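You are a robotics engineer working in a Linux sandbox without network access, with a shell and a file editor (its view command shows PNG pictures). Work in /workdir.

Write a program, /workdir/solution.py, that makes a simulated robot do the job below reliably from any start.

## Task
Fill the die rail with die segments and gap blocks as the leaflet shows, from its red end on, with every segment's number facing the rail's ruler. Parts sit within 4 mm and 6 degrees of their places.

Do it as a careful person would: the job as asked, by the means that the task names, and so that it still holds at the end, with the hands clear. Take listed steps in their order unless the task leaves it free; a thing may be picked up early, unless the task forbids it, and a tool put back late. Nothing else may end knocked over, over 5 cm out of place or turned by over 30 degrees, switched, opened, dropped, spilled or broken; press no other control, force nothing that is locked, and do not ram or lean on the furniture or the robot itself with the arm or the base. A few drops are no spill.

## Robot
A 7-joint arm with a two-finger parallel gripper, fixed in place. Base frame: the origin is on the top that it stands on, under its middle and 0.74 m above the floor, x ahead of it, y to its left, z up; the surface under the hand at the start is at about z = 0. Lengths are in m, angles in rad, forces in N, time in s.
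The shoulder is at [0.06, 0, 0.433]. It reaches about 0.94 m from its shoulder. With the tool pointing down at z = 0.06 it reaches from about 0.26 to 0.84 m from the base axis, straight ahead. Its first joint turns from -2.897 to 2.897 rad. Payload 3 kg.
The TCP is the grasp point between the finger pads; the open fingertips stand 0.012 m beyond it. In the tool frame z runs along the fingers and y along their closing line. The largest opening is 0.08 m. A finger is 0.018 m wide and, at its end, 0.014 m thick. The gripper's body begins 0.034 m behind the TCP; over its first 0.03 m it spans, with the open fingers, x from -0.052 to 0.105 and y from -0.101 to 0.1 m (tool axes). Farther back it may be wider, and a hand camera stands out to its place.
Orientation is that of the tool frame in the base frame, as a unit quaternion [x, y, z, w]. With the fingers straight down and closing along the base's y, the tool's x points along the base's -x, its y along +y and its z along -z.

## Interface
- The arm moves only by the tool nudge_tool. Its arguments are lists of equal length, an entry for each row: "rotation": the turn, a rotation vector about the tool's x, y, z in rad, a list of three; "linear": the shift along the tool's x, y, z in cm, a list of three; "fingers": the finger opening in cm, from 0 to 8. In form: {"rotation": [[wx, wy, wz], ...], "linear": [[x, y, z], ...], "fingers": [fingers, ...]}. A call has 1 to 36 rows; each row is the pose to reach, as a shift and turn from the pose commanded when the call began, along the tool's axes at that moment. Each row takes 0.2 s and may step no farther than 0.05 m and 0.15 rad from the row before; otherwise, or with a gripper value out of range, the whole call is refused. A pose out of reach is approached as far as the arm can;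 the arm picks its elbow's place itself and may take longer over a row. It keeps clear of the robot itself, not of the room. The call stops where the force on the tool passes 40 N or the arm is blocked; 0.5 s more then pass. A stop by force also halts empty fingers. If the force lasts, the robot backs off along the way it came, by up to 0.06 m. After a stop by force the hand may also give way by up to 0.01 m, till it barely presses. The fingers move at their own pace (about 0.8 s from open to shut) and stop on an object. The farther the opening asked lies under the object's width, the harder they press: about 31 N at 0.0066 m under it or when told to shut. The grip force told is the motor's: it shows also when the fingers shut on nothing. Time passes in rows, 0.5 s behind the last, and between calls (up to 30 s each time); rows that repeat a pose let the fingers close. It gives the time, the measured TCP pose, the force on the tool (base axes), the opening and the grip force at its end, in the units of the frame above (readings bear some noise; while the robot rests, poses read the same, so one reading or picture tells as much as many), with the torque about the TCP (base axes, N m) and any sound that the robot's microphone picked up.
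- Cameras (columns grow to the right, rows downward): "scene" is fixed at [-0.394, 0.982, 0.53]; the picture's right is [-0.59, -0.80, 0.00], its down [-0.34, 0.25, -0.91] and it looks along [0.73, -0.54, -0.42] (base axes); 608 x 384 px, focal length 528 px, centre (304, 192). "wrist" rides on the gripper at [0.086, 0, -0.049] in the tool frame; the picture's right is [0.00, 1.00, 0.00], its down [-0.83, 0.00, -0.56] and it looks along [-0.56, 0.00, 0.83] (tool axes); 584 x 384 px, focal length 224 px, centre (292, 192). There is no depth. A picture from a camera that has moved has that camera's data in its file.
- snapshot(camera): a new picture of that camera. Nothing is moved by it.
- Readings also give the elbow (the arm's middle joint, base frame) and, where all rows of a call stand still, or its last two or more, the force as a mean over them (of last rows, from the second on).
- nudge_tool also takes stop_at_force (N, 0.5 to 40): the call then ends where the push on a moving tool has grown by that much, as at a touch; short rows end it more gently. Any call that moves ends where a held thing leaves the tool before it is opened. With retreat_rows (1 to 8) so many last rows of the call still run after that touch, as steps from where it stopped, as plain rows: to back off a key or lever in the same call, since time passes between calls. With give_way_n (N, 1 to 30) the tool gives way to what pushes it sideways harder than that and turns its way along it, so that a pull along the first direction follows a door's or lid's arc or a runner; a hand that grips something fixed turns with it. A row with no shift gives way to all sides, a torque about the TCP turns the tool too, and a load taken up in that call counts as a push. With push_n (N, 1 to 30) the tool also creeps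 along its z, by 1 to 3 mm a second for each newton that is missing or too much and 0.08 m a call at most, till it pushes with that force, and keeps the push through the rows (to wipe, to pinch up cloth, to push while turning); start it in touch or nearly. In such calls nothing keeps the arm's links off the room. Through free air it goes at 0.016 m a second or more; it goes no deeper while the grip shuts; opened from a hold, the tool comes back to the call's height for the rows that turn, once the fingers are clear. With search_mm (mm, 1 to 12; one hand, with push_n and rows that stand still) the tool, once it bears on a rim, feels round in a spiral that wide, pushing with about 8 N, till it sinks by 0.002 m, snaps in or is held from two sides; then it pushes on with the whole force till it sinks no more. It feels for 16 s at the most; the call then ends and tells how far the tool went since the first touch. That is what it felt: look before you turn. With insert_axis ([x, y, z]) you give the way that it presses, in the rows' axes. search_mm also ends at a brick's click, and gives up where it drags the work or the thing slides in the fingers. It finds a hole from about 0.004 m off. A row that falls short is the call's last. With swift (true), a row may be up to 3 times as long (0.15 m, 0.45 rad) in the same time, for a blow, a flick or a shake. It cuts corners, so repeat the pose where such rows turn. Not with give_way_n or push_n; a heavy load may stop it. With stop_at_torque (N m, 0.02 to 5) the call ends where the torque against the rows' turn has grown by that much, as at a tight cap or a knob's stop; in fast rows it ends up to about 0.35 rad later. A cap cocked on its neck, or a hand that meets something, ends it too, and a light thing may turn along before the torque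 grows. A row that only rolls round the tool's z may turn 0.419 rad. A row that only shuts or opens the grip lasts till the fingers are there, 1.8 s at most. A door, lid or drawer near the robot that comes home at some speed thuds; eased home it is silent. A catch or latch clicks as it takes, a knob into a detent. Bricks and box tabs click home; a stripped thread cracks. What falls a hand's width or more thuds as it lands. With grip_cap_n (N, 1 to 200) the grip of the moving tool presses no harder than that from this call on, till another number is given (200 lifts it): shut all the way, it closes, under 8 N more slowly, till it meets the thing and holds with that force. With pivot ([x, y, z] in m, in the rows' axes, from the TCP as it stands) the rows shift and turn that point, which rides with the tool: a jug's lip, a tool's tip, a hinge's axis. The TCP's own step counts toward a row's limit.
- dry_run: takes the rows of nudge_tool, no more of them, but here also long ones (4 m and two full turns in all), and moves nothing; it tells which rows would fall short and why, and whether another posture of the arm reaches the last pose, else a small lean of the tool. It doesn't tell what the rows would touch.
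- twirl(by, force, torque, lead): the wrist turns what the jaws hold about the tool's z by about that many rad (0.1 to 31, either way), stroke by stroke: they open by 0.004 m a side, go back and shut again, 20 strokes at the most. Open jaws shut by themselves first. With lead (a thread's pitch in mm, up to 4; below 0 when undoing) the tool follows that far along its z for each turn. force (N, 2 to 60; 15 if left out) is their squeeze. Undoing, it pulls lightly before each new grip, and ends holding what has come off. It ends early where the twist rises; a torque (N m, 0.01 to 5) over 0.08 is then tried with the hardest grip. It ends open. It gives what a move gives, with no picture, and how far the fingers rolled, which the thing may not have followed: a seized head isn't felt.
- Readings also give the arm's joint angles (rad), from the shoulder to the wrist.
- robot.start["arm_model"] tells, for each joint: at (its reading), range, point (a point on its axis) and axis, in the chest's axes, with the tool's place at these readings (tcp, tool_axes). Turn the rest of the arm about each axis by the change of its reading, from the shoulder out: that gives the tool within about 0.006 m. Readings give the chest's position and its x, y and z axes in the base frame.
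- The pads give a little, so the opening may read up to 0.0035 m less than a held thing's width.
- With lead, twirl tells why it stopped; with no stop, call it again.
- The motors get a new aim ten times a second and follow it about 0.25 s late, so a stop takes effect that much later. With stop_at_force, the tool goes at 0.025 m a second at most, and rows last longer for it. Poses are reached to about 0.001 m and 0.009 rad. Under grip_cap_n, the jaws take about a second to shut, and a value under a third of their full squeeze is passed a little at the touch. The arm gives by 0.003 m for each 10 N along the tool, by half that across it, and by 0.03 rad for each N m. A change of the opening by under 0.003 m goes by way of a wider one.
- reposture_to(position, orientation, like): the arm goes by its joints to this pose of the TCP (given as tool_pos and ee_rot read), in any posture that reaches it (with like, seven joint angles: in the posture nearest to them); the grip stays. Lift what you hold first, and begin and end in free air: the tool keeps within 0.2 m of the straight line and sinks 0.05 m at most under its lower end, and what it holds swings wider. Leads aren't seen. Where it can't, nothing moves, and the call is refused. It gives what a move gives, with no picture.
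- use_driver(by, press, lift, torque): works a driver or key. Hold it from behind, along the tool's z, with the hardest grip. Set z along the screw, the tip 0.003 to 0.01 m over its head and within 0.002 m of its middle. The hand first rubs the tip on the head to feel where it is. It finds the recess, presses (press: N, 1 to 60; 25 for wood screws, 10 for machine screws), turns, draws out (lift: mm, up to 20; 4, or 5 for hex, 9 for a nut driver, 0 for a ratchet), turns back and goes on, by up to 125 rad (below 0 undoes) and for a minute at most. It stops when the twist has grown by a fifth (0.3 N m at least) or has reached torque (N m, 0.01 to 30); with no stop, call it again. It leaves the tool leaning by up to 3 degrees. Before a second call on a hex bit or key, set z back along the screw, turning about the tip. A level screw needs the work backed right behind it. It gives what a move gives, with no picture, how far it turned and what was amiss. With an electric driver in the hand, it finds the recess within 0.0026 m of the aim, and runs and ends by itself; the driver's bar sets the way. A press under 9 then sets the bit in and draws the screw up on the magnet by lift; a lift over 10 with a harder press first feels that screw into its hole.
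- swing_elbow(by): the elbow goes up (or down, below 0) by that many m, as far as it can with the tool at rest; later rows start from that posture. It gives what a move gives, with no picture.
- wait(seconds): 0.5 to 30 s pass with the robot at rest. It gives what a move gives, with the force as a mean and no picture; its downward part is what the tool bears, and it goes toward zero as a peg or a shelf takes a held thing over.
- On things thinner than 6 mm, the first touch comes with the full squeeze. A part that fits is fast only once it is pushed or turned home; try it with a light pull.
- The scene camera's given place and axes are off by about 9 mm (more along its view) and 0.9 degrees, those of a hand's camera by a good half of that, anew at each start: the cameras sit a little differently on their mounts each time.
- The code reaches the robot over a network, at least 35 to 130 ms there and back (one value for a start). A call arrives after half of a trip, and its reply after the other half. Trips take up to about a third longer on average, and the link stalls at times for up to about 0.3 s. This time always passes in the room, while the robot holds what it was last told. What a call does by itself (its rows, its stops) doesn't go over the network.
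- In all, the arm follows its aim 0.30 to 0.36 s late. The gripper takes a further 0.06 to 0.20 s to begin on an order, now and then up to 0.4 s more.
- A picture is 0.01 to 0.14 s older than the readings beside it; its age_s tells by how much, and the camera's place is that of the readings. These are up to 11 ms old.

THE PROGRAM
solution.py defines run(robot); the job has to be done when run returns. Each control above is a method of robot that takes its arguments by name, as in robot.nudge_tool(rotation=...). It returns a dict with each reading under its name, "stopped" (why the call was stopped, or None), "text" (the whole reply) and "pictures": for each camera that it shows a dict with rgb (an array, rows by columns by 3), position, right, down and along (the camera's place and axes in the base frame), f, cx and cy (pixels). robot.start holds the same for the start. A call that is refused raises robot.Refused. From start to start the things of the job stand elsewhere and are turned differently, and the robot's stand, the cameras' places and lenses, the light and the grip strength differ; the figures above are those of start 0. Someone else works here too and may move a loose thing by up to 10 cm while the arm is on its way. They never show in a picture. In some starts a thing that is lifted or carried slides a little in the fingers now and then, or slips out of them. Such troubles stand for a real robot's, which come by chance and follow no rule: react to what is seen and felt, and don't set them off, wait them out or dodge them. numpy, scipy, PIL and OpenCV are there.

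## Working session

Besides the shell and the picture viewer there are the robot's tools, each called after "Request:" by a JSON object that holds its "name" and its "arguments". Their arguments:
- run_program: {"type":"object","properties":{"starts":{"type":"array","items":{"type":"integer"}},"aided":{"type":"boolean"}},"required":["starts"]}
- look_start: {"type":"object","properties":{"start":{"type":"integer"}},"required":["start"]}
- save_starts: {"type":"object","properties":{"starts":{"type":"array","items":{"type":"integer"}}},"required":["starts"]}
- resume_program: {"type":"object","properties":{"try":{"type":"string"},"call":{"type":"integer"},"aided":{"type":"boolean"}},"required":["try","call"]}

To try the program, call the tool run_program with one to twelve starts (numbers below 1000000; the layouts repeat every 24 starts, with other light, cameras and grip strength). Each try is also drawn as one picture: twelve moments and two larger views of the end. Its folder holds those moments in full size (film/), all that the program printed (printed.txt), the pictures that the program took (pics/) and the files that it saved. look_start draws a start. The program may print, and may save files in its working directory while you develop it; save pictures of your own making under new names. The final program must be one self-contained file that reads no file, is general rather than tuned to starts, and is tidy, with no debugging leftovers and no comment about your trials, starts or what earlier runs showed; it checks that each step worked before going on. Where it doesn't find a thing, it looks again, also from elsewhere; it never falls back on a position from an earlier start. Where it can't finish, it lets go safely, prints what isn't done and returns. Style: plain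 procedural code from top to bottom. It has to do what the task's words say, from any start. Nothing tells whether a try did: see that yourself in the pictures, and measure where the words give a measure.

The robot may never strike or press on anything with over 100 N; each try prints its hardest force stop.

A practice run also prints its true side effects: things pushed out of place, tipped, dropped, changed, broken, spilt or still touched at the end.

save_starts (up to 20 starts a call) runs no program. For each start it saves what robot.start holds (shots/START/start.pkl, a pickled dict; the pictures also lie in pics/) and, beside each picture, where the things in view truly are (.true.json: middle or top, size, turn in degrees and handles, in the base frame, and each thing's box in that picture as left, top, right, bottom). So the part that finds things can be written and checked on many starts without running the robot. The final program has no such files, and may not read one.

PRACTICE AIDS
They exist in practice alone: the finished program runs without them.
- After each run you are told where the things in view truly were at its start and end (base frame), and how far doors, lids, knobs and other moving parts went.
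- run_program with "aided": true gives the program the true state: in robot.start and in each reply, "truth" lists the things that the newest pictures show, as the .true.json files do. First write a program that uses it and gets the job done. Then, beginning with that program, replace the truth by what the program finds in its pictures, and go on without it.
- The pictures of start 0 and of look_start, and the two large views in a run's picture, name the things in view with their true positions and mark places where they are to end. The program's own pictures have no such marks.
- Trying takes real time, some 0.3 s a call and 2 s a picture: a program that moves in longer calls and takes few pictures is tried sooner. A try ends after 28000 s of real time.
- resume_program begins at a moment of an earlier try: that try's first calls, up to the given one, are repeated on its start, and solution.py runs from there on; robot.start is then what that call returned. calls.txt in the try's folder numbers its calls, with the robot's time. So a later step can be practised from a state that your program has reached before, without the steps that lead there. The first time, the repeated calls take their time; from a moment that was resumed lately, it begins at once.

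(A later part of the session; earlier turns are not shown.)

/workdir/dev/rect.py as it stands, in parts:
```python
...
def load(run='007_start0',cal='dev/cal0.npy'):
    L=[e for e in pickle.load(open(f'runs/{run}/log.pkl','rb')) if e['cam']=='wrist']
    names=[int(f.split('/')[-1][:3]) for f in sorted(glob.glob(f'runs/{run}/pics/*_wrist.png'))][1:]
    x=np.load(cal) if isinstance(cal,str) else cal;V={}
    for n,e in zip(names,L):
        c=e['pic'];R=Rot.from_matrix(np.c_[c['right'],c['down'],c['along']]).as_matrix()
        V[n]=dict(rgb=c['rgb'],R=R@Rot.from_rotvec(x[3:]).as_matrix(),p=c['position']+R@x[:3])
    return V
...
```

```bash
cd /workdir; mkdir -p src; cat > src/a_head.py <<'E'
"""Fill the die rail with die segments and gap blocks as the leaflet shows.

The hand camera finds the rail, the racks, the leaflet and the parts by matching
their shapes, and is calibrated on the way. Each part is then gripped, stood up on
a free spot if need be, measured in the fingers, lowered into the rail and slid home.

Lengths are in mm and poses are 4 x 4 matrices; the robot's units appear only where
it is called. A box is a pose with three half sizes.
"""
from functools import lru_cache
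from itertools import product
from types import SimpleNamespace

import cv2
import numpy as np
from scipy.spatial.transform import Rotation

X, Y, Z = np.eye(3)


# ---------------------------------------------------------------- poses and boxes

def pose(shift=(0, 0, 0), turn=(0, 0, 0)):
    """Poses from shifts and rotation vectors in degrees; both may be stacks."""
    shift, turn = np.broadcast_arrays(np.asarray(shift, float), np.asarray(turn, float))
    out = np.zeros(shift.shape[:-1] + (4, 4))
    matrices = Rotation.from_rotvec(np.radians(turn).reshape(-1, 3)).as_matrix()
    out[..., :3, :3] = matrices.reshape(shift.shape + (3,))
    out[..., :3, 3] = shift
    out[..., 3, 3] = 1
    return out


def flat(x, y, yaw, z=0.0):
    """Poses that stand level on the table."""
    x, y, z, yaw = np.broadcast_arrays(x, y, z, yaw)
    return pose(np.stack([x, y, z], -1), yaw[..., None] * Z)


def frame(origin, y_axis, z_axis):
    """Poses with the given z axis and, as near as it can be, the given y axis."""
    origin, y_axis, z_axis = np.broadcast_arrays(origin, y_axis, unit(z_axis))
    x_axis = unit(np.cross(y_axis, z_axis))
    out = pose(origin)
    out[..., :3, :3] = np.stack([x_axis, np.cross(z_axis, x_axis), z_axis], -1)
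    return out


def inverse(at):
    return np.linalg.inv(at)


def place(at, points):
    return points @ at[..., :3, :3].swapaxes(-1, -2) + at[..., None, :3, 3]


def length(vectors):
    return np.linalg.norm(vectors, axis=-1)


def unit(vectors):
    return vectors / np.maximum(length(vectors), 1e-9)[..., None]


def turn_of(at):
    """Rotation vectors of poses, in degrees."""
    vectors = Rotation.from_matrix(at[..., :3, :3].reshape(-1, 3, 3)).as_rotvec(degrees=True)
    return vectors.reshape(at.shape[:-2] + (3,))


def heading(vector):
    return np.degrees(np.arctan2(vector[..., 1], vector[..., 0]))


def bearing(degrees):
    angle = np.radians(degrees)
    return np.stack([np.cos(angle), np.sin(angle), 0 * angle], -1)


def combinations(*axes):
    """Every combination of the values, as one array for each axis."""
    return [values.ravel() for values in np.meshgrid(*axes, indexing="ij")]


def boxes(*spans):
    """Boxes from rows of (x0, x1, y0, y1, z0, z1)."""
    spans = np.array(spans, float).reshape(-1, 3, 2)
    return pose(spans.mean(-1)), np.abs(spans[..., 1] - spans[..., 0]) / 2


def joined(groups):
    return tuple(np.concatenate(column) for column in zip(*groups))


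def moved(at, group, grow=0.0):
    return at @ group[0], group[1] + grow


def separation(first, first_half, second, second_half):
    """How far pairs of boxes are apart at least; below zero where they overlap."""
    back = first[:, :3, :3].swapaxes(1, 2)
    turn = back @ second[:, :3, :3]
    shift = back @ (second[:, :3, 3:] - first[:, :3, 3:])
    size, a, b = np.abs(turn), first_half[:, :, None], second_half[:, None, :]
    faces = np.abs(shift) - a - (size * b).sum(2, keepdims=True)
    others = np.abs((turn * shift).sum(1, keepdims=True)) - b - (size * a).sum(1, keepdims=True)
    one, two = [1, 2, 0], [2, 0, 1]
    edges = (np.abs(shift[:, two] * turn[:, one] - shift[:, one] * turn[:, two])
             - a[:, one] * size[:, two] - a[:, two] * size[:, one]
             - b[..., one] * size[..., two] - b[..., two] * size[..., one])
    sine = np.sqrt(np.maximum(1 - turn ** 2, 1e-9))
    edges = np.where(sine > 0.05, edges / sine, -np.inf)
    return np.maximum.reduce([faces.max((1, 2)), others.max((1, 2)), edges.max((1, 2))])


def clearance(movers, halves, obstacles, enough=12.0):
    """The least room between each row of boxes and the obstacles, up to enough."""
    still, still_half = obstacles
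    halves = np.broadcast_to(halves, movers.shape[:2] + (3,))
    offset = movers[:, :, None, :3, 3] - still[:, :3, 3]
    local = np.abs(np.einsum("nmki,kij->nmkj", offset, still[:, :3, :3], optimize=True))
    near = length(np.maximum(local - still_half, 0)) < length(halves)[..., None] + enough
    row, box, other = np.nonzero(near)
    room = np.full(len(movers), enough)
    if len(row):
        apart = separation(movers[row, box], halves[row, box], still[other], still_half[other])
        np.minimum.at(room, row, apart)
    return room


def ray_hits(origins, rays, at, half):
    """How many ray lengths away each ray enters the box; infinite where it misses."""
    start = (origins - at[:3, 3]) @ at[:3, :3]
    pace = 1 / (rays @ at[:3, :3] + 1e-12)
    middle, spread = -start * pace, half * np.abs(pace)
    low, high = middle - spread, middle + spread
    enter = np.maximum(np.maximum(low[..., 0], low[..., 1]), low[..., 2])
    leave = np.minimum(np.minimum(high[..., 0], high[..., 1]), high[..., 2])
    return np.where((enter < leave) & (leave > 0), enter, np.inf)
E
cat > src/c_arm.py <<'E'


# ---------------------------------------------------------------- the arm

SHOULDER = np.array([60.0, 0, 433])
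STAND = boxes((-200, 148, -215, 215, 68, 100), (-110, 110, -110, 110, 0, 68),
              (-100, 135, -80, 80, 100, 240), (-10, 130, -75, 75, 240, 500),
              (-205, -125, 125, 205, 100, 1500))
TABLE = boxes((-2000, 2000, -2000, 2000, -200, 0))
HAND = joined([boxes((-23, 23, -103, 103, -116, -33), (-54, -20, -24, 24, -90, -43),
                     (20, 92, -9, 9, -105, -68), (-48, 48, -48, 48, -295, -116),
                     (0, 80, -98, -20, -165, -116)),
               moved(pose((98, 0, -67), -34 * Y), boxes((-17, 17, -17, 17, -17, 17)))])
PAD_WIDTH, PAD_TOP, PAD_TIP = 9.0, -11.0, 12.0
WIDEST = 80.0


def finger_boxes(opening):
    """The boxes of both fingers in the tool frame, for one opening or a stack of them."""
    spans = [(-PAD_WIDTH, PAD_WIDTH, 0, 15.5, PAD_TOP, PAD_TIP),
             (-10, 10, 9, 22, -19, PAD_TOP), (-11, 11, 13, 29, -34, -19)]
    middles, halves = boxes(*spans)
    middles = middles[:, :3, 3] + np.asarray(opening)[..., None, None] / 2 * Y
    return pose(np.concatenate([middles, middles * (1, -1, 1)], -2)), np.tile(halves, (2, 1))


def arm_from(start):
    """The arm's joints and the boxes round its links, from the model that the robot gives."""
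    model = start["arm_model"]
    chest = np.array(start["chest position"]) * 1000
    points, axes = np.array(model["point"]) * 1000 + chest, unit(np.array(model["axis"]))
    tool = frame(np.array(model["tcp"]) * 1000 + chest, *np.array(model["tool_axes"])[1:])
    forearm = frame(points[5], axes[5], axes[4])
    wrist = frame(points[5], axes[5], axes[6])
    reach = place(inverse(wrist), points[6:])[0, 0]
    links = joined([moved(frame(points[3], axes[3], axes[2]), boxes((-95, 95, -110, 110, -150, 75))),
                    moved(forearm, boxes((-70, 70, -70, 70, -400, -150),
                                         (-62, 62, -15, 135, -230, 62))),
                    moved(wrist, boxes((min(reach, 0) - 58, max(reach, 0) + 58, -62, 58, -90, 58)))])
    low, high = np.array(model["range"]).T
    return SimpleNamespace(zero=np.array(model["at"]), points=points, axes=axes, tool=tool,
                           low=low, high=high, links=links, carriers=[2, 4, 4, 5])


def link_frames(arm, joints):
    """How each link has moved from its place in the model, for a stack of postures."""
    angle = (joints - arm.zero)[..., None, None]
    cross = np.cross(np.eye(3), arm.axes[:, None])
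    steps = np.zeros(joints.shape + (4, 4))
    steps[..., :3, :3] = np.eye(3) + np.sin(angle) * cross + (1 - np.cos(angle)) * cross @ cross
    steps[..., :3, 3] = arm.points - (steps[..., :3, :3] @ arm.points[..., None])[..., 0]
    steps[..., 3, 3] = 1
    for joint in range(1, 7):
        steps[..., joint, :, :] = steps[..., joint - 1, :, :] @ steps[..., joint, :, :]
    return steps


def tool_at(arm, joints):
    return link_frames(arm, joints)[..., 6, :, :] @ arm.tool


def solve_joints(arm, targets, joints, rounds=30, tidy=0.25):
    """Postures that reach the targets, found from the given ones, and which of them do."""
    low, high = arm.low + 0.04, arm.high - 0.04
    low[3] = 0.55
    joints = np.clip(joints, low, high)
    for count in range(rounds + 1):
        frames = link_frames(arm, joints)
        tool = frames[:, 6] @ arm.tool
        miss = np.concatenate([(targets[:, :3, 3] - tool[:, :3, 3]) / 300,
                               np.radians(turn_of(targets @ inverse(tool)))], 1)
        if count == rounds:
            return joints, length(miss) < 0.003
        axes = (frames[..., :3, :3] @ arm.axes[..., None])[..., 0]
        points = (frames[..., :3, :3] @ arm.points[..., None])[..., 0] + frames[..., :3, 3]
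        slope = np.concatenate([np.cross(axes, tool[:, None, :3, 3] - points) / 300, axes], 2)
        wish = np.maximum(low + 0.3 - joints, 0) - np.maximum(joints - high + 0.3, 0)
        wish[:, 3] *= joints[:, 3] > 1.5
        wish[:, [2, 4]] -= joints[:, [2, 4]] * (0.25, 0.1)
        wish *= 4 * tidy * (count < rounds - 6)
        free = np.ones_like(joints)
        for _ in range(2):
            used = slope * free[..., None]
            rest = miss - np.einsum("nji,nj->ni", used, wish)
            force = np.linalg.solve(used.swapaxes(1, 2) @ used + 3e-4 * np.eye(6), rest[..., None])
            step = (used @ force)[..., 0] + wish * free
            free = free * ~(((joints >= high) & (step > 0)) | ((joints <= low) & (step < 0)))
        step *= np.minimum(1, 0.5 / (np.abs(step).max(1, keepdims=True) + 1e-9))
        joints = np.clip(joints + step, low, high)


def strain(arm, joints):
    """How awkward postures are: the elbow swung out, or a joint near its end."""
    room = np.minimum(joints - arm.low, arm.high - joints)
    return (np.abs(joints[:, 2]) * 0.6 + np.abs(joints[:, 4]) * 0.2
            + 6 * np.maximum(0.25 - room, 0).sum(1) + 2 * np.maximum(0.9 - joints[:, 3], 0))


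def postures(arm, targets):
    """The easiest elbow-up posture for each target and its strain; infinite if there is none."""
    best, cost = np.tile(arm.zero, (len(targets), 1)), np.full(len(targets), np.inf)
    wrist = place(targets, -207 * Z[None])[:, 0] - SHOULDER
    side = np.radians(heading(wrist))
    stretch = np.clip((length(wrist[:, :2]) - 300) / 500, 0, 1)
    roll = side - np.radians(heading(targets[:, :3, 1]) - 90)
    roll = (roll - arm.low[6] + 0.28) % (2 * np.pi) + arm.low[6] - 0.28
    for swing in (0, 0.9, -0.9):
        todo = np.nonzero((cost > 0.8) & (length(wrist) < 810))[0]
        if not len(todo):
            break
        seeds = np.array([0, 0.3, swing, 2.7, 0, 0.3, 0]) + np.outer(stretch[todo], (0, 1, 0, -1.7, 0, 0.8, 0))
        seeds[:, 0], seeds[:, 6] = side[todo] - swing, roll[todo]
        joints, found = solve_joints(arm, targets[todo], seeds)
        found &= (np.abs(joints[:, 2]) < 1.7) & (np.abs(joints[:, 1]) < 1.6)
        effort = np.where(found, strain(arm, joints), np.inf)
        better = effort < cost[todo]
        best[todo[better]], cost[todo[better]] = joints[better], effort[better]
    return best, cost


def hand_room(tools, opening, obstacles, load=None):
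    """The room round the hand, its fingers and the boxes that it holds, at each tool pose."""
    fingers, halves = finger_boxes(opening)
    room = np.minimum(clearance(tools[:, None] @ fingers, halves, obstacles),
                      clearance(tools[:, None] @ HAND[0], HAND[1], obstacles))
    if load is not None:
        room = np.minimum(room, clearance(tools[:, None] @ load[0], load[1], obstacles))
    return room


def arm_room(arm, joints, obstacles):
    frames = link_frames(arm, joints)[:, arm.carriers]
    return clearance(frames @ arm.links[0], arm.links[1], obstacles)
E
cat > dev/shim.py <<'E'


# ---- development shim (not part of the final program)
import pickle as _pk, time as _time, traceback as _tb
class _Rec:
    def __init__(s, robot):
        s._r = robot; s.start = robot.start; s.Refused = robot.Refused; s.log = [('start', {}, robot.start)]
    def __getattr__(s, name):
        f = getattr(s._r, name)
        def call(**k):
            try: r = f(**k)
            except s.Refused as e:
                s.log.append((name, k, e.args)); raise
            s.log.append((name, k, r)); return r
        return call
_run = run
def run(robot):
    rec = _Rec(robot); t = _time.time(); c = _time.process_time()
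    try: _run(rec)
    finally:
        _pk.dump(rec.log, open('log.pkl', 'wb'))
        print('real %.0f s, cpu %.0f s' % (_time.time() - t, _time.process_time() - c))
E
cat > dev/t_ik.py <<'E'
import pickle,time
exec(open('src/a_head.py').read()+open('src/c_arm.py').read())
st=pickle.load(open('shots/0/start.pkl','rb'));arm=arm_from(st)
for e in pickle.load(open('runs/007_start0/log.pkl','rb'))[::6]:
    print(tool_at(arm,np.array(e['state']['joint angles']))[:3,3].round(1),e['state']['tool_pos'])
for z in (30,60,110,200):
  for tilt in (0,-20,-40,20,45):
    r=np.arange(100,880,10.)
    T=frame(np.stack([60+r,0*r,0*r+z],1),Y,np.array([-np.sin(np.radians(tilt)),0,-np.cos(np.radians(tilt))]))
    t=time.time();q,c=postures(arm,T);ok=np.isfinite(c)
    print(z,tilt,r[ok].min(),r[ok].max(),'easy',r[c<.5].min(),r[c<.5].max(),'holes',(~ok[(r>r[ok].min())&(r<r[ok].max())]).sum(),q[ok][0].round(2),'%.2fs'%(time.time()-t))
E
python3 dev/t_ik.py
```

```text
[300.  349.  250.4] [0.2994, 0.3493, 0.2501]
[220.4 600.8 159.8] [0.2204, 0.6003, 0.1594]
[297.7 501.  120.9] [0.2981, 0.5003, 0.1203]
[160.6 621.6  80.7] [0.1603, 0.6214, 0.0806]
[329.6 400.2 300. ] [0.3294, 0.4, 0.2995]
[356.5 -33.  104.5] [0.3569, -0.0334, 0.1044]
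30 0 240.0 780.0 easy 290.0 770.0 holes 0 [-0.    0.74  0.    2.93 -0.   -0.53  0.  ] 0.20s
30 -20 450.0 830.0 easy 510.0 820.0 holes 0 [-0.    0.82  0.    2.51  0.   -0.54  0.  ] 0.18s
30 -40 100.0 840.0 easy 720.0 830.0 holes 53 [ 2.27  1.08 -0.14  2.9  -2.27  0.59 -1.65] 0.20s
30 20 100.0 700.0 easy 220.0 700.0 holes 0 [-0.7   0.76  0.14  2.83 -2.02  0.32  1.51] 0.15s
30 45 100.0 600.0 easy 100.0 600.0 holes 0 [ 0.    0.7   0.    2.87  0.    0.36 -0.  ] 0.10s
60 0 230.0 780.0 easy 300.0 780.0 holes 0 [ 0.29  0.65 -0.35  3.   -0.43 -0.52  0.39] 0.14s
60 -20 440.0 840.0 easy 490.0 830.0 holes 0 [-0.    0.72  0.    2.59 -0.   -0.52  0.  ] 0.16s
60 -40 100.0 860.0 easy 710.0 850.0 holes 52 [ 2.37  0.98 -0.19  2.98 -2.28  0.51 -1.61] 0.26s
60 20 100.0 710.0 easy 240.0 710.0 holes 0 [ 0.6   0.61 -0.07  2.92  1.92  0.23 -1.42] 0.17s
60 45 100.0 610.0 easy 130.0 610.0 holes 0 [ 0.    0.56  0.    2.93  0.    0.44 -0.  ] 0.12s
110 0 120.0 790.0 easy 330.0 790.0 holes 6 [ 0.58  0.32 -0.23  3.    2.73  0.18 -2.38] 0.19s
110 -20 390.0 850.0 easy 450.0 850.0 holes 0 [-0.    0.52  0.    2.81 -0.   -0.54  0.  ] 0.18s
110 -40 640.0 870.0 easy 700.0 870.0 holes 0 [-0.    0.86  0.    2.11 -0.   -0.53  0.  ] 0.18s
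110 20 100.0 720.0 easy 260.0 720.0 holes 5 [ 0.45  0.55 -0.75  2.97 -1.9  -0.29  1.59] 0.18s
110 45 100.0 620.0 easy 160.0 620.0 holes 0 [ 0.81  0.39 -0.54  3.    0.56  0.69 -0.38] 0.14s
200 0 210.0 800.0 easy 360.0 800.0 holes 5 [-1.38  0.45  1.67  2.92  2.08 -0.51 -1.84] 0.18s
200 -20 220.0 870.0 easy 420.0 860.0 holes 5 [-0.22 -0.19  0.44  3.    2.82  0.02 -2.6 ] 0.27s
200 -40 570.0 870.0 easy 640.0 870.0 holes 0 [-0.    0.51  0.    2.47 -0.   -0.54  0.  ] 0.30s
200 20 200.0 730.0 easy 280.0 720.0 holes 0 [ 1.06 -1.2  -1.57  3.   -1.24  1.43  0.83] 0.24s
200 45 110.0 630.0 easy 190.0 630.0 holes 0 [ 1.12 -1.06 -1.66  3.   -0.96  1.57  0.79] 0.21s
```

```bash
cd /workdir; ls; ls src dev runs; cat src/a_head.py; cat src/c_arm.py
```

```text
dev
pics
runs
shots
solution.py
src
start0
dev:
a.png
b.png
ba.py
base.py
c.png
cal0.npy
grid.py
handview.py
m0.png
m1.png
m2.png
m3.png
mont.py
rect.py
shim.py
t_ik.py

runs:
002_start1
004_start0
005_start10
006_start34
007_start0
008_start0
009_start0
010_start10

src:
a_head.py
c_arm.py
"""Fill the die rail with die segments and gap blocks as the leaflet shows.

The hand camera finds the rail, the racks, the leaflet and the parts by matching
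their shapes, and is calibrated on the way. Each part is then gripped, stood up on
a free spot if need be, measured in the fingers, lowered into the rail and slid home.

Lengths are in mm and poses are 4 x 4 matrices; the robot's units appear only where
it is called. A box is a pose with three half sizes.
"""
from functools import lru_cache
from itertools import product
from types import SimpleNamespace

import cv2
import numpy as np
from scipy.spatial.transform import Rotation

X, Y, Z = np.eye(3)


# ---------------------------------------------------------------- poses and boxes

def pose(shift=(0, 0, 0), turn=(0, 0, 0)):
    """Poses from shifts and rotation vectors in degrees; both may be stacks."""
    shift, turn = np.broadcast_arrays(np.asarray(shift, float), np.asarray(turn, float))
    out = np.zeros(shift.shape[:-1] + (4, 4))
    matrices = Rotation.from_rotvec(np.radians(turn).reshape(-1, 3)).as_matrix()
    out[..., :3, :3] = matrices.reshape(shift.shape + (3,))
    out[..., :3, 3] = shift
    out[..., 3, 3] = 1
    return out


def flat(x, y, yaw, z=0.0):
    """Poses that stand level on the table."""
    x, y, z, yaw = np.broadcast_arrays(x, y, z, yaw)
    return pose(np.stack([x, y, z], -1), yaw[..., None] * Z)


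def frame(origin, y_axis, z_axis):
    """Poses with the given z axis and, as near as it can be, the given y axis."""
    origin, y_axis, z_axis = np.broadcast_arrays(origin, y_axis, unit(z_axis))
    x_axis = unit(np.cross(y_axis, z_axis))
    out = pose(origin)
    out[..., :3, :3] = np.stack([x_axis, np.cross(z_axis, x_axis), z_axis], -1)
    return out


def inverse(at):
    return np.linalg.inv(at)


def place(at, points):
    return points @ at[..., :3, :3].swapaxes(-1, -2) + at[..., None, :3, 3]


def length(vectors):
    return np.linalg.norm(vectors, axis=-1)


def unit(vectors):
    return vectors / np.maximum(length(vectors), 1e-9)[..., None]


def turn_of(at):
    """Rotation vectors of poses, in degrees."""
    vectors = Rotation.from_matrix(at[..., :3, :3].reshape(-1, 3, 3)).as_rotvec(degrees=True)
    return vectors.reshape(at.shape[:-2] + (3,))


def heading(vector):
    return np.degrees(np.arctan2(vector[..., 1], vector[..., 0]))


def bearing(degrees):
    angle = np.radians(degrees)
    return np.stack([np.cos(angle), np.sin(angle), 0 * angle], -1)


def combinations(*axes):
    """Every combination of the values, as one array for each axis."""
    return [values.ravel() for values in np.meshgrid(*axes, indexing="ij")]


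def boxes(*spans):
    """Boxes from rows of (x0, x1, y0, y1, z0, z1)."""
    spans = np.array(spans, float).reshape(-1, 3, 2)
    return pose(spans.mean(-1)), np.abs(spans[..., 1] - spans[..., 0]) / 2


def joined(groups):
    return tuple(np.concatenate(column) for column in zip(*groups))


def moved(at, group, grow=0.0):
    return at @ group[0], group[1] + grow


def separation(first, first_half, second, second_half):
    """How far pairs of boxes are apart at least; below zero where they overlap."""
    back = first[:, :3, :3].swapaxes(1, 2)
    turn = back @ second[:, :3, :3]
    shift = back @ (second[:, :3, 3:] - first[:, :3, 3:])
    size, a, b = np.abs(turn), first_half[:, :, None], second_half[:, None, :]
    faces = np.abs(shift) - a - (size * b).sum(2, keepdims=True)
    others = np.abs((turn * shift).sum(1, keepdims=True)) - b - (size * a).sum(1, keepdims=True)
    one, two = [1, 2, 0], [2, 0, 1]
    edges = (np.abs(shift[:, two] * turn[:, one] - shift[:, one] * turn[:, two])
             - a[:, one] * size[:, two] - a[:, two] * size[:, one]
             - b[..., one] * size[..., two] - b[..., two] * size[..., one])
    sine = np.sqrt(np.maximum(1 - turn ** 2, 1e-9))
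    edges = np.where(sine > 0.05, edges / sine, -np.inf)
    return np.maximum.reduce([faces.max((1, 2)), others.max((1, 2)), edges.max((1, 2))])


def clearance(movers, halves, obstacles, enough=12.0):
    """The least room between each row of boxes and the obstacles, up to enough."""
    still, still_half = obstacles
    halves = np.broadcast_to(halves, movers.shape[:2] + (3,))
    offset = movers[:, :, None, :3, 3] - still[:, :3, 3]
    local = np.abs(np.einsum("nmki,kij->nmkj", offset, still[:, :3, :3], optimize=True))
    near = length(np.maximum(local - still_half, 0)) < length(halves)[..., None] + enough
    row, box, other = np.nonzero(near)
    room = np.full(len(movers), enough)
    if len(row):
        apart = separation(movers[row, box], halves[row, box], still[other], still_half[other])
        np.minimum.at(room, row, apart)
    return room


def ray_hits(origins, rays, at, half):
    """How many ray lengths away each ray enters the box; infinite where it misses."""
    start = (origins - at[:3, 3]) @ at[:3, :3]
    pace = 1 / (rays @ at[:3, :3] + 1e-12)
    middle, spread = -start * pace, half * np.abs(pace)
    low, high = middle - spread, middle + spread
    enter = np.maximum(np.maximum(low[..., 0], low[..., 1]), low[..., 2])
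    leave = np.minimum(np.minimum(high[..., 0], high[..., 1]), high[..., 2])
    return np.where((enter < leave) & (leave > 0), enter, np.inf)


# ---------------------------------------------------------------- the arm

SHOULDER = np.array([60.0, 0, 433])
STAND = boxes((-200, 148, -215, 215, 68, 100), (-110, 110, -110, 110, 0, 68),
              (-100, 135, -80, 80, 100, 240), (-10, 130, -75, 75, 240, 500),
              (-205, -125, 125, 205, 100, 1500))
TABLE = boxes((-2000, 2000, -2000, 2000, -200, 0))
HAND = joined([boxes((-23, 23, -103, 103, -116, -33), (-54, -20, -24, 24, -90, -43),
                     (20, 92, -9, 9, -105, -68), (-48, 48, -48, 48, -295, -116),
                     (0, 80, -98, -20, -165, -116)),
               moved(pose((98, 0, -67), -34 * Y), boxes((-17, 17, -17, 17, -17, 17)))])
PAD_WIDTH, PAD_TOP, PAD_TIP = 9.0, -11.0, 12.0
WIDEST = 80.0


def finger_boxes(opening):
    """The boxes of both fingers in the tool frame, for one opening or a stack of them."""
    spans = [(-PAD_WIDTH, PAD_WIDTH, 0, 15.5, PAD_TOP, PAD_TIP),
             (-10, 10, 9, 22, -19, PAD_TOP), (-11, 11, 13, 29, -34, -19)]
    middles, halves = boxes(*spans)
    middles = middles[:, :3, 3] + np.asarray(opening)[..., None, None] / 2 * Y
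    return pose(np.concatenate([middles, middles * (1, -1, 1)], -2)), np.tile(halves, (2, 1))


def arm_from(start):
    """The arm's joints and the boxes round its links, from the model that the robot gives."""
    model = start["arm_model"]
    chest = np.array(start["chest position"]) * 1000
    points, axes = np.array(model["point"]) * 1000 + chest, unit(np.array(model["axis"]))
    tool = frame(np.array(model["tcp"]) * 1000 + chest, *np.array(model["tool_axes"])[1:])
    forearm = frame(points[5], axes[5], axes[4])
    wrist = frame(points[5], axes[5], axes[6])
    reach = place(inverse(wrist), points[6:])[0, 0]
    links = joined([moved(frame(points[3], axes[3], axes[2]), boxes((-95, 95, -110, 110, -150, 75))),
                    moved(forearm, boxes((-70, 70, -70, 70, -400, -150),
                                         (-62, 62, -15, 135, -230, 62))),
                    moved(wrist, boxes((min(reach, 0) - 58, max(reach, 0) + 58, -62, 58, -90, 58)))])
    low, high = np.array(model["range"]).T
    return SimpleNamespace(zero=np.array(model["at"]), points=points, axes=axes, tool=tool,
                           low=low, high=high, links=links, carriers=[2, 4, 4, 5])


def link_frames(arm, joints):
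    """How each link has moved from its place in the model, for a stack of postures."""
    angle = (joints - arm.zero)[..., None, None]
    cross = np.cross(np.eye(3), arm.axes[:, None])
    steps = np.zeros(joints.shape + (4, 4))
    steps[..., :3, :3] = np.eye(3) + np.sin(angle) * cross + (1 - np.cos(angle)) * cross @ cross
    steps[..., :3, 3] = arm.points - (steps[..., :3, :3] @ arm.points[..., None])[..., 0]
    steps[..., 3, 3] = 1
    for joint in range(1, 7):
        steps[..., joint, :, :] = steps[..., joint - 1, :, :] @ steps[..., joint, :, :]
    return steps


def tool_at(arm, joints):
    return link_frames(arm, joints)[..., 6, :, :] @ arm.tool


def solve_joints(arm, targets, joints, rounds=30, tidy=0.25):
    """Postures that reach the targets, found from the given ones, and which of them do."""
    low, high = arm.low + 0.04, arm.high - 0.04
    low[3] = 0.55
    joints = np.clip(joints, low, high)
    for count in range(rounds + 1):
        frames = link_frames(arm, joints)
        tool = frames[:, 6] @ arm.tool
        miss = np.concatenate([(targets[:, :3, 3] - tool[:, :3, 3]) / 300,
                               np.radians(turn_of(targets @ inverse(tool)))], 1)
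        if count == rounds:
            return joints, length(miss) < 0.003
        axes = (frames[..., :3, :3] @ arm.axes[..., None])[..., 0]
        points = (frames[..., :3, :3] @ arm.points[..., None])[..., 0] + frames[..., :3, 3]
        slope = np.concatenate([np.cross(axes, tool[:, None, :3, 3] - points) / 300, axes], 2)
        wish = np.maximum(low + 0.3 - joints, 0) - np.maximum(joints - high + 0.3, 0)
        wish[:, 3] *= joints[:, 3] > 1.5
        wish[:, [2, 4]] -= joints[:, [2, 4]] * (0.25, 0.1)
        wish *= 4 * tidy * (count < rounds - 6)
        free = np.ones_like(joints)
        for _ in range(2):
            used = slope * free[..., None]
            rest = miss - np.einsum("nji,nj->ni", used, wish)
            force = np.linalg.solve(used.swapaxes(1, 2) @ used + 3e-4 * np.eye(6), rest[..., None])
            step = (used @ force)[..., 0] + wish * free
            free = free * ~(((joints >= high) & (step > 0)) | ((joints <= low) & (step < 0)))
        step *= np.minimum(1, 0.5 / (np.abs(step).max(1, keepdims=True) + 1e-9))
        joints = np.clip(joints + step, low, high)


def strain(arm, joints):
    """How awkward postures are: the elbow swung out, or a joint near its end."""
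    room = np.minimum(joints - arm.low, arm.high - joints)
    return (np.abs(joints[:, 2]) * 0.6 + np.abs(joints[:, 4]) * 0.2
            + 6 * np.maximum(0.25 - room, 0).sum(1) + 2 * np.maximum(0.9 - joints[:, 3], 0))


def postures(arm, targets):
    """The easiest elbow-up posture for each target and its strain; infinite if there is none."""
    best, cost = np.tile(arm.zero, (len(targets), 1)), np.full(len(targets), np.inf)
    wrist = place(targets, -207 * Z[None])[:, 0] - SHOULDER
    side = np.radians(heading(wrist))
    stretch = np.clip((length(wrist[:, :2]) - 300) / 500, 0, 1)
    roll = side - np.radians(heading(targets[:, :3, 1]) - 90)
    roll = (roll - arm.low[6] + 0.28) % (2 * np.pi) + arm.low[6] - 0.28
    for swing in (0, 0.9, -0.9):
        todo = np.nonzero((cost > 0.8) & (length(wrist) < 810))[0]
        if not len(todo):
            break
        seeds = np.array([0, 0.3, swing, 2.7, 0, 0.3, 0]) + np.outer(stretch[todo], (0, 1, 0, -1.7, 0, 0.8, 0))
        seeds[:, 0], seeds[:, 6] = side[todo] - swing, roll[todo]
        joints, found = solve_joints(arm, targets[todo], seeds)
        found &= (np.abs(joints[:, 2]) < 1.7) & (np.abs(joints[:, 1]) < 1.6)
        effort = np.where(found, strain(arm, joints), np.inf)
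        better = effort < cost[todo]
        best[todo[better]], cost[todo[better]] = joints[better], effort[better]
    return best, cost


def hand_room(tools, opening, obstacles, load=None):
    """The room round the hand, its fingers and the boxes that it holds, at each tool pose."""
    fingers, halves = finger_boxes(opening)
    room = np.minimum(clearance(tools[:, None] @ fingers, halves, obstacles),
                      clearance(tools[:, None] @ HAND[0], HAND[1], obstacles))
    if load is not None:
        room = np.minimum(room, clearance(tools[:, None] @ load[0], load[1], obstacles))
    return room


def arm_room(arm, joints, obstacles):
    frames = link_frames(arm, joints)[:, arm.carriers]
    return clearance(frames @ arm.links[0], arm.links[1], obstacles)
```

```bash
cd /workdir; cat dev/shim.py; echo ------; cat dev/base.py; echo -----; cat dev/rect.py; echo -----; cat dev/grid.py; echo ----; cat dev/ba.py; echo; cat solution.py
```

```text
# ---- development shim (not part of the final program)
import pickle as _pk, time as _time, traceback as _tb
class _Rec:
    def __init__(s, robot):
        s._r = robot; s.start = robot.start; s.Refused = robot.Refused; s.log = [('start', {}, robot.start)]
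    def __getattr__(s, name):
        f = getattr(s._r, name)
        def call(**k):
            try: r = f(**k)
            except s.Refused as e:
                s.log.append((name, k, e.args)); raise
            s.log.append((name, k, r)); return r
        return call
_run = run
def run(robot):
    rec = _Rec(robot); t = _time.time(); c = _time.process_time()
    try: _run(rec)
    finally:
        _pk.dump(rec.log, open('log.pkl', 'wb'))
        print('real %.0f s, cpu %.0f s' % (_time.time() - t, _time.process_time() - c))
------
import numpy as np, pickle, time
from scipy.spatial.transform import Rotation as Rot
LOG=[]
def down(yaw, tilt=0.0, roll=0.0):
    return (Rot.from_euler('z',yaw,degrees=True)*Rot.from_quat([0,1,0,0])*Rot.from_euler('y',tilt,degrees=True)*Rot.from_euler('x',roll,degrees=True))
class A:
    def __init__(s,robot):
        s.robot=robot; st=robot.start
        s.p=np.array(st['tool_pos']); s.R=Rot.from_quat(st['ee_rot']); s.r=st
    def go(s,p,R,f=8,step=0.04,hold=1,**k):
        p=np.array(p,float)
        while True:
            d=s.R.inv().apply(p-s.p); w=(s.R.inv()*R).as_rotvec()
            n=int(max(1,np.ceil(np.linalg.norm(d)/step),np.ceil(np.linalg.norm(w)/0.14)))
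            m=min(n,36-hold); I=list(range(1,m+1))+[m]*hold
            r=s.robot.nudge_tool(rotation=[list(w*i/n) for i in I],linear=[list(d*100*i/n) for i in I],fingers=[f]*len(I),**k)
            s.p=s.p+s.R.apply(d*m/n); s.R=s.R*Rot.from_rotvec(w*m/n); s.r=r
            if r['stopped'] or np.linalg.norm(s.p-r['tool_pos'])>0.006:
                print('STOP',r['text']); s.p=np.array(r['tool_pos']); s.R=Rot.from_quat(r['ee_rot']); break
            if m==n: break
        return r
    def snap(s,c='wrist',tag=''):
        r=s.robot.snapshot(camera=c); LOG.append(dict(pic=r['pictures'][c],cam=c,tag=tag,state={k:v for k,v in s.r.items() if k not in('pictures',)},truth=r.get('truth')))
    def save(s): pickle.dump(LOG,open('log.pkl','wb'))
-----
import pickle,numpy as np,cv2,sys,glob
from scipy.spatial.transform import Rotation as Rot
from PIL import Image
def load(run='007_start0',cal='dev/cal0.npy'):
    L=[e for e in pickle.load(open(f'runs/{run}/log.pkl','rb')) if e['cam']=='wrist']
    names=[int(f.split('/')[-1][:3]) for f in sorted(glob.glob(f'runs/{run}/pics/*_wrist.png'))][1:]
    x=np.load(cal) if isinstance(cal,str) else cal;V={}
    for n,e in zip(names,L):
        c=e['pic'];R=Rot.from_matrix(np.c_[c['right'],c['down'],c['along']]).as_matrix()
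        V[n]=dict(rgb=c['rgb'],R=R@Rot.from_rotvec(x[3:]).as_matrix(),p=c['position']+R@x[:3])
    return V
def proj(v,P):
    q=(P-v['p'])@v['R'];return q[...,:2]/q[...,2:]*224+[291.5,191.5]
def rect(v,o,u,w,ur,wr,s=6,step=10,gam=1.0,label=''):
    a,b=np.meshgrid(np.arange(ur[0],ur[1],1/s),np.arange(wr[1],wr[0],-1/s))
    P=(np.array(o)+a[...,None]*np.array(u)+b[...,None]*np.array(w))/1000
    q=proj(v,P).astype('f4');im=cv2.remap(v['rgb'],q[...,0],q[...,1],cv2.INTER_CUBIC)
    im=(255*(im/255.)**gam).astype('u1');g=im.copy()
    for k in range(int(np.ceil(ur[0]/step))*step,int(ur[1]),step):
        x=int(round((k-ur[0])*s));cv2.line(g,(x,0),(x,9999),(255,0,0),1);cv2.putText(im,str(k),(x+1,10),0,0.35,(255,255,0));cv2.putText(g,str(k),(x+1,10),0,0.35,(255,255,0))
    for k in range(int(np.ceil(wr[0]/step))*step,int(wr[1]),step):
        y=int(round((wr[1]-k)*s));cv2.line(g,(0,y),(9999,y),(255,0,0),1);cv2.putText(im,str(k),(0,y-1),0,0.35,(255,255,0));cv2.putText(g,str(k),(0,y-1),0,0.35,(255,255,0))
    im=cv2.addWeighted(im,.7,g,.3,0);cv2.putText(im,label,(30,25),0,0.5,(255,0,255));return im
def sheet(ims,cols,out='dev/a.png'):
    W=max(i.shape[1] for i in ims);H=max(i.shape[0] for i in ims)
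    G=np.zeros((H*((len(ims)+cols-1)//cols),W*cols,3),'u1')
    for k,i in enumerate(ims): G[k//cols*H:k//cols*H+i.shape[0],k%cols*W:k%cols*W+i.shape[1]]=i
    Image.fromarray(G).save(out)
-----
import sys
from PIL import Image, ImageDraw
# usage: grid.py out scale cols files...   (file may be path:x0,y0,x1,y1)
out=sys.argv[1]; sc=float(sys.argv[2]); cols=int(sys.argv[3]); ims=[]
for f in sys.argv[4:]:
    box=None
    if ':' in f: f,b=f.split(':'); box=[int(v) for v in b.split(',')]
    im=Image.open(f).convert('RGB')
    if box: im=im.crop(box)
    im=im.resize((int(im.width*sc),int(im.height*sc)),Image.BICUBIC)
    ImageDraw.Draw(im).text((3,3),f.split('/')[-1],fill=(255,0,255))
    ims.append(im)
W=max(i.width for i in ims);H=max(i.height for i in ims)
G=Image.new('RGB',(W*cols,H*((len(ims)+cols-1)//cols)))
for k,i in enumerate(ims): G.paste(i,(k%cols*W,k//cols*H))
G.save(out)
----
import pickle,numpy as np,cv2,sys
from scipy.spatial.transform import Rotation as Rot
from scipy.optimize import least_squares
L=[e for e in pickle.load(open('runs/007_start0/log.pkl','rb')) if e['cam']=='wrist']
sift=cv2.SIFT_create(contrastThreshold=0.02,enable_precise_upscale=True)
F=[]
for e in L:
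    g=cv2.cvtColor(e['pic']['rgb'],cv2.COLOR_RGB2GRAY)
    m=np.full(g.shape,255,'u1'); m[268:,60:215]=0; m[268:,375:530]=0
    k,d=sift.detectAndCompute(g,m); F.append((np.array([x.pt for x in k]),d))
    c=e['pic']; e['Rc']=Rot.from_matrix(np.c_[c['right'],c['down'],c['along']]).as_matrix(); e['pc']=np.array(c['position'])
M=[]
bf=cv2.BFMatcher()
for i in range(len(L)):
  for j in range(i):
    if np.linalg.norm(L[i]['pc']-L[j]['pc'])<0.03: continue
    for a,b in bf.knnMatch(F[i][1],F[j][1],k=2):
        if a.distance<0.7*b.distance: M.append((i,j,*F[i][0][a.queryIdx],*F[j][0][a.trainIdx]))
M=np.array(M);I=M[:,0].astype(int);J=M[:,1].astype(int)
RC=np.array([e['Rc'] for e in L]);PC=np.array([e['pc'] for e in L])
def res(x,full=False):
    dR=Rot.from_rotvec(x[3:6]).as_matrix();R=RC@dR;P=PC+RC@x[:3]
    f=224*(1+x[6])
    def ray(uv,I):
        q=(uv+0.5-[292+x[8],192+x[9]])/f; q=q*(1+x[7]*(q**2).sum(1,keepdims=True))
        v=np.c_[q,np.ones(len(q))]; v=np.einsum('nij,nj->ni',R[I],v); return v/np.linalg.norm(v,axis=1,keepdims=True)
    a=ray(M[:,2:4],I);b=ray(M[:,4:6],J);t=P[J]-P[I];t/=np.linalg.norm(t,axis=1,keepdims=True)
    e=(np.cross(a,b)*t).sum(1)/np.sqrt((np.cross(a,t)**2).sum(1)+(np.cross(b,t)**2).sum(1))
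    return e*224
for free in (6,8,10):
    x=np.zeros(10)
    for sc in (4,1,0.4):
        s=least_squares(lambda y:res(np.r_[y,np.zeros(10-free)]),x[:free],loss='cauchy',f_scale=sc,x_scale=np.array([.005]*3+[.01]*3+[.01,.01,1,1])[:free]);x[:free]=s.x
    r=res(x);print(free,x.round(5),np.degrees(x[3:6]),len(r),(abs(r)<1).mean(),np.median(abs(r)))
    if free==6: np.save('dev/cal0.npy',x[:6])

import numpy as np, pickle, time
from scipy.spatial.transform import Rotation as Rot
LOG=[]
def down(yaw, tilt=0.0, roll=0.0):
    return (Rot.from_euler('z',yaw,degrees=True)*Rot.from_quat([0,1,0,0])*Rot.from_euler('y',tilt,degrees=True)*Rot.from_euler('x',roll,degrees=True))
class A:
    def __init__(s,robot):
        s.robot=robot; st=robot.start
        s.p=np.array(st['tool_pos']); s.R=Rot.from_quat(st['ee_rot']); s.r=st
    def go(s,p,R,f=8,step=0.04,hold=1,**k):
        p=np.array(p,float)
        while True:
            d=s.R.inv().apply(p-s.p); w=(s.R.inv()*R).as_rotvec()
            n=int(max(1,np.ceil(np.linalg.norm(d)/step),np.ceil(np.linalg.norm(w)/0.14)))
            m=min(n,36-hold); I=list(range(1,m+1))+[m]*hold
            r=s.robot.nudge_tool(rotation=[list(w*i/n) for i in I],linear=[list(d*100*i/n) for i in I],fingers=[f]*len(I),**k)
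            s.p=s.p+s.R.apply(d*m/n); s.R=s.R*Rot.from_rotvec(w*m/n); s.r=r
            if r['stopped'] or np.linalg.norm(s.p-r['tool_pos'])>0.006:
                print('STOP',r['text']); s.p=np.array(r['tool_pos']); s.R=Rot.from_quat(r['ee_rot']); break
            if m==n: break
        return r
    def snap(s,c='wrist',tag=''):
        r=s.robot.snapshot(camera=c); LOG.append(dict(pic=r['pictures'][c],cam=c,tag=tag,state={k:v for k,v in s.r.items() if k not in('pictures',)},truth=r.get('truth')))
    def save(s): pickle.dump(LOG,open('log.pkl','wb'))
def run(robot):
    a=A(robot)
    def like(p,y):
        az=np.arctan2(p[1],p[0]-.06);return [az,0.3,0,2.3,0,0.5,az-np.radians(y)]
    def repo(p,y):
        r=robot.reposture_to(position=p,orientation=list(down(y).as_quat()),like=like(p,y));a.p=np.array(r['tool_pos']);a.R=Rot.from_quat(r['ee_rot']);print('at',r['tool_pos'],r['joint angles'])
    def dry(*T):
        W=[];D=[]
        for p,R in T:
            D.append(list(a.R.inv().apply(np.array(p)-a.p)*100));W.append(list((a.R.inv()*R).as_rotvec()))
        r=robot.dry_run(rotation=W,linear=D,fingers=[4.5]*len(W));return r['text'].replace('\n',' | ')
    # body end approaching the plate's front from x, at several heights
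    repo([0.30,0.17,0.11],-90+180)
    for z in (0.05,0.06,0.065,0.07,0.075,0.08,0.09):
        T=[([0.30,0.19,z],down(90))]+[([x,0.19,z],down(90)) for x in np.arange(0.28,0.199,-0.005)]
        print('front',z,dry(*T))
    for y in (0.30,0.26,0.25,0.24,0.235,0.22,0.185,0.135):
        T=[([0.30,y,0.11],down(90)),([0.215,y,0.11],down(90))]+[([0.215,y,z],down(90)) for z in np.arange(0.10,0.044,-0.002)]
        print('down',y,dry(*T))
    for roll in (10,-10,20,-20):
        R=down(90,0,roll);y=0.135
        T=[([0.30,y,0.11],R),([0.215,y,0.11],R)]+[([0.215,y,z],R) for z in np.arange(0.10,0.044,-0.002)]
        print('roll',roll,R.apply([0,0,1]).round(2),dry(*T))
    repo([0.32,-0.07,0.11],90)
    for t in (0,20,40,55):
      for y,s in ((0,1),(180,-1)):
        R=down(y,-t*s)
        T=[([0.32,-0.07,0.11],down(y)),([0.32,-0.07,0.03],R)]+[([x,-0.07,0.03],R) for x in np.arange(0.30,0.139,-0.005)]
        print('near',y,t,R.apply([0,0,1]).round(2),dry(*T))
    repo([0.35,-0.2,0.3],-45);a.snap()
    a.go([0.2,-0.3,0.3],down(-45,20));a.snap()
    a.save()
```

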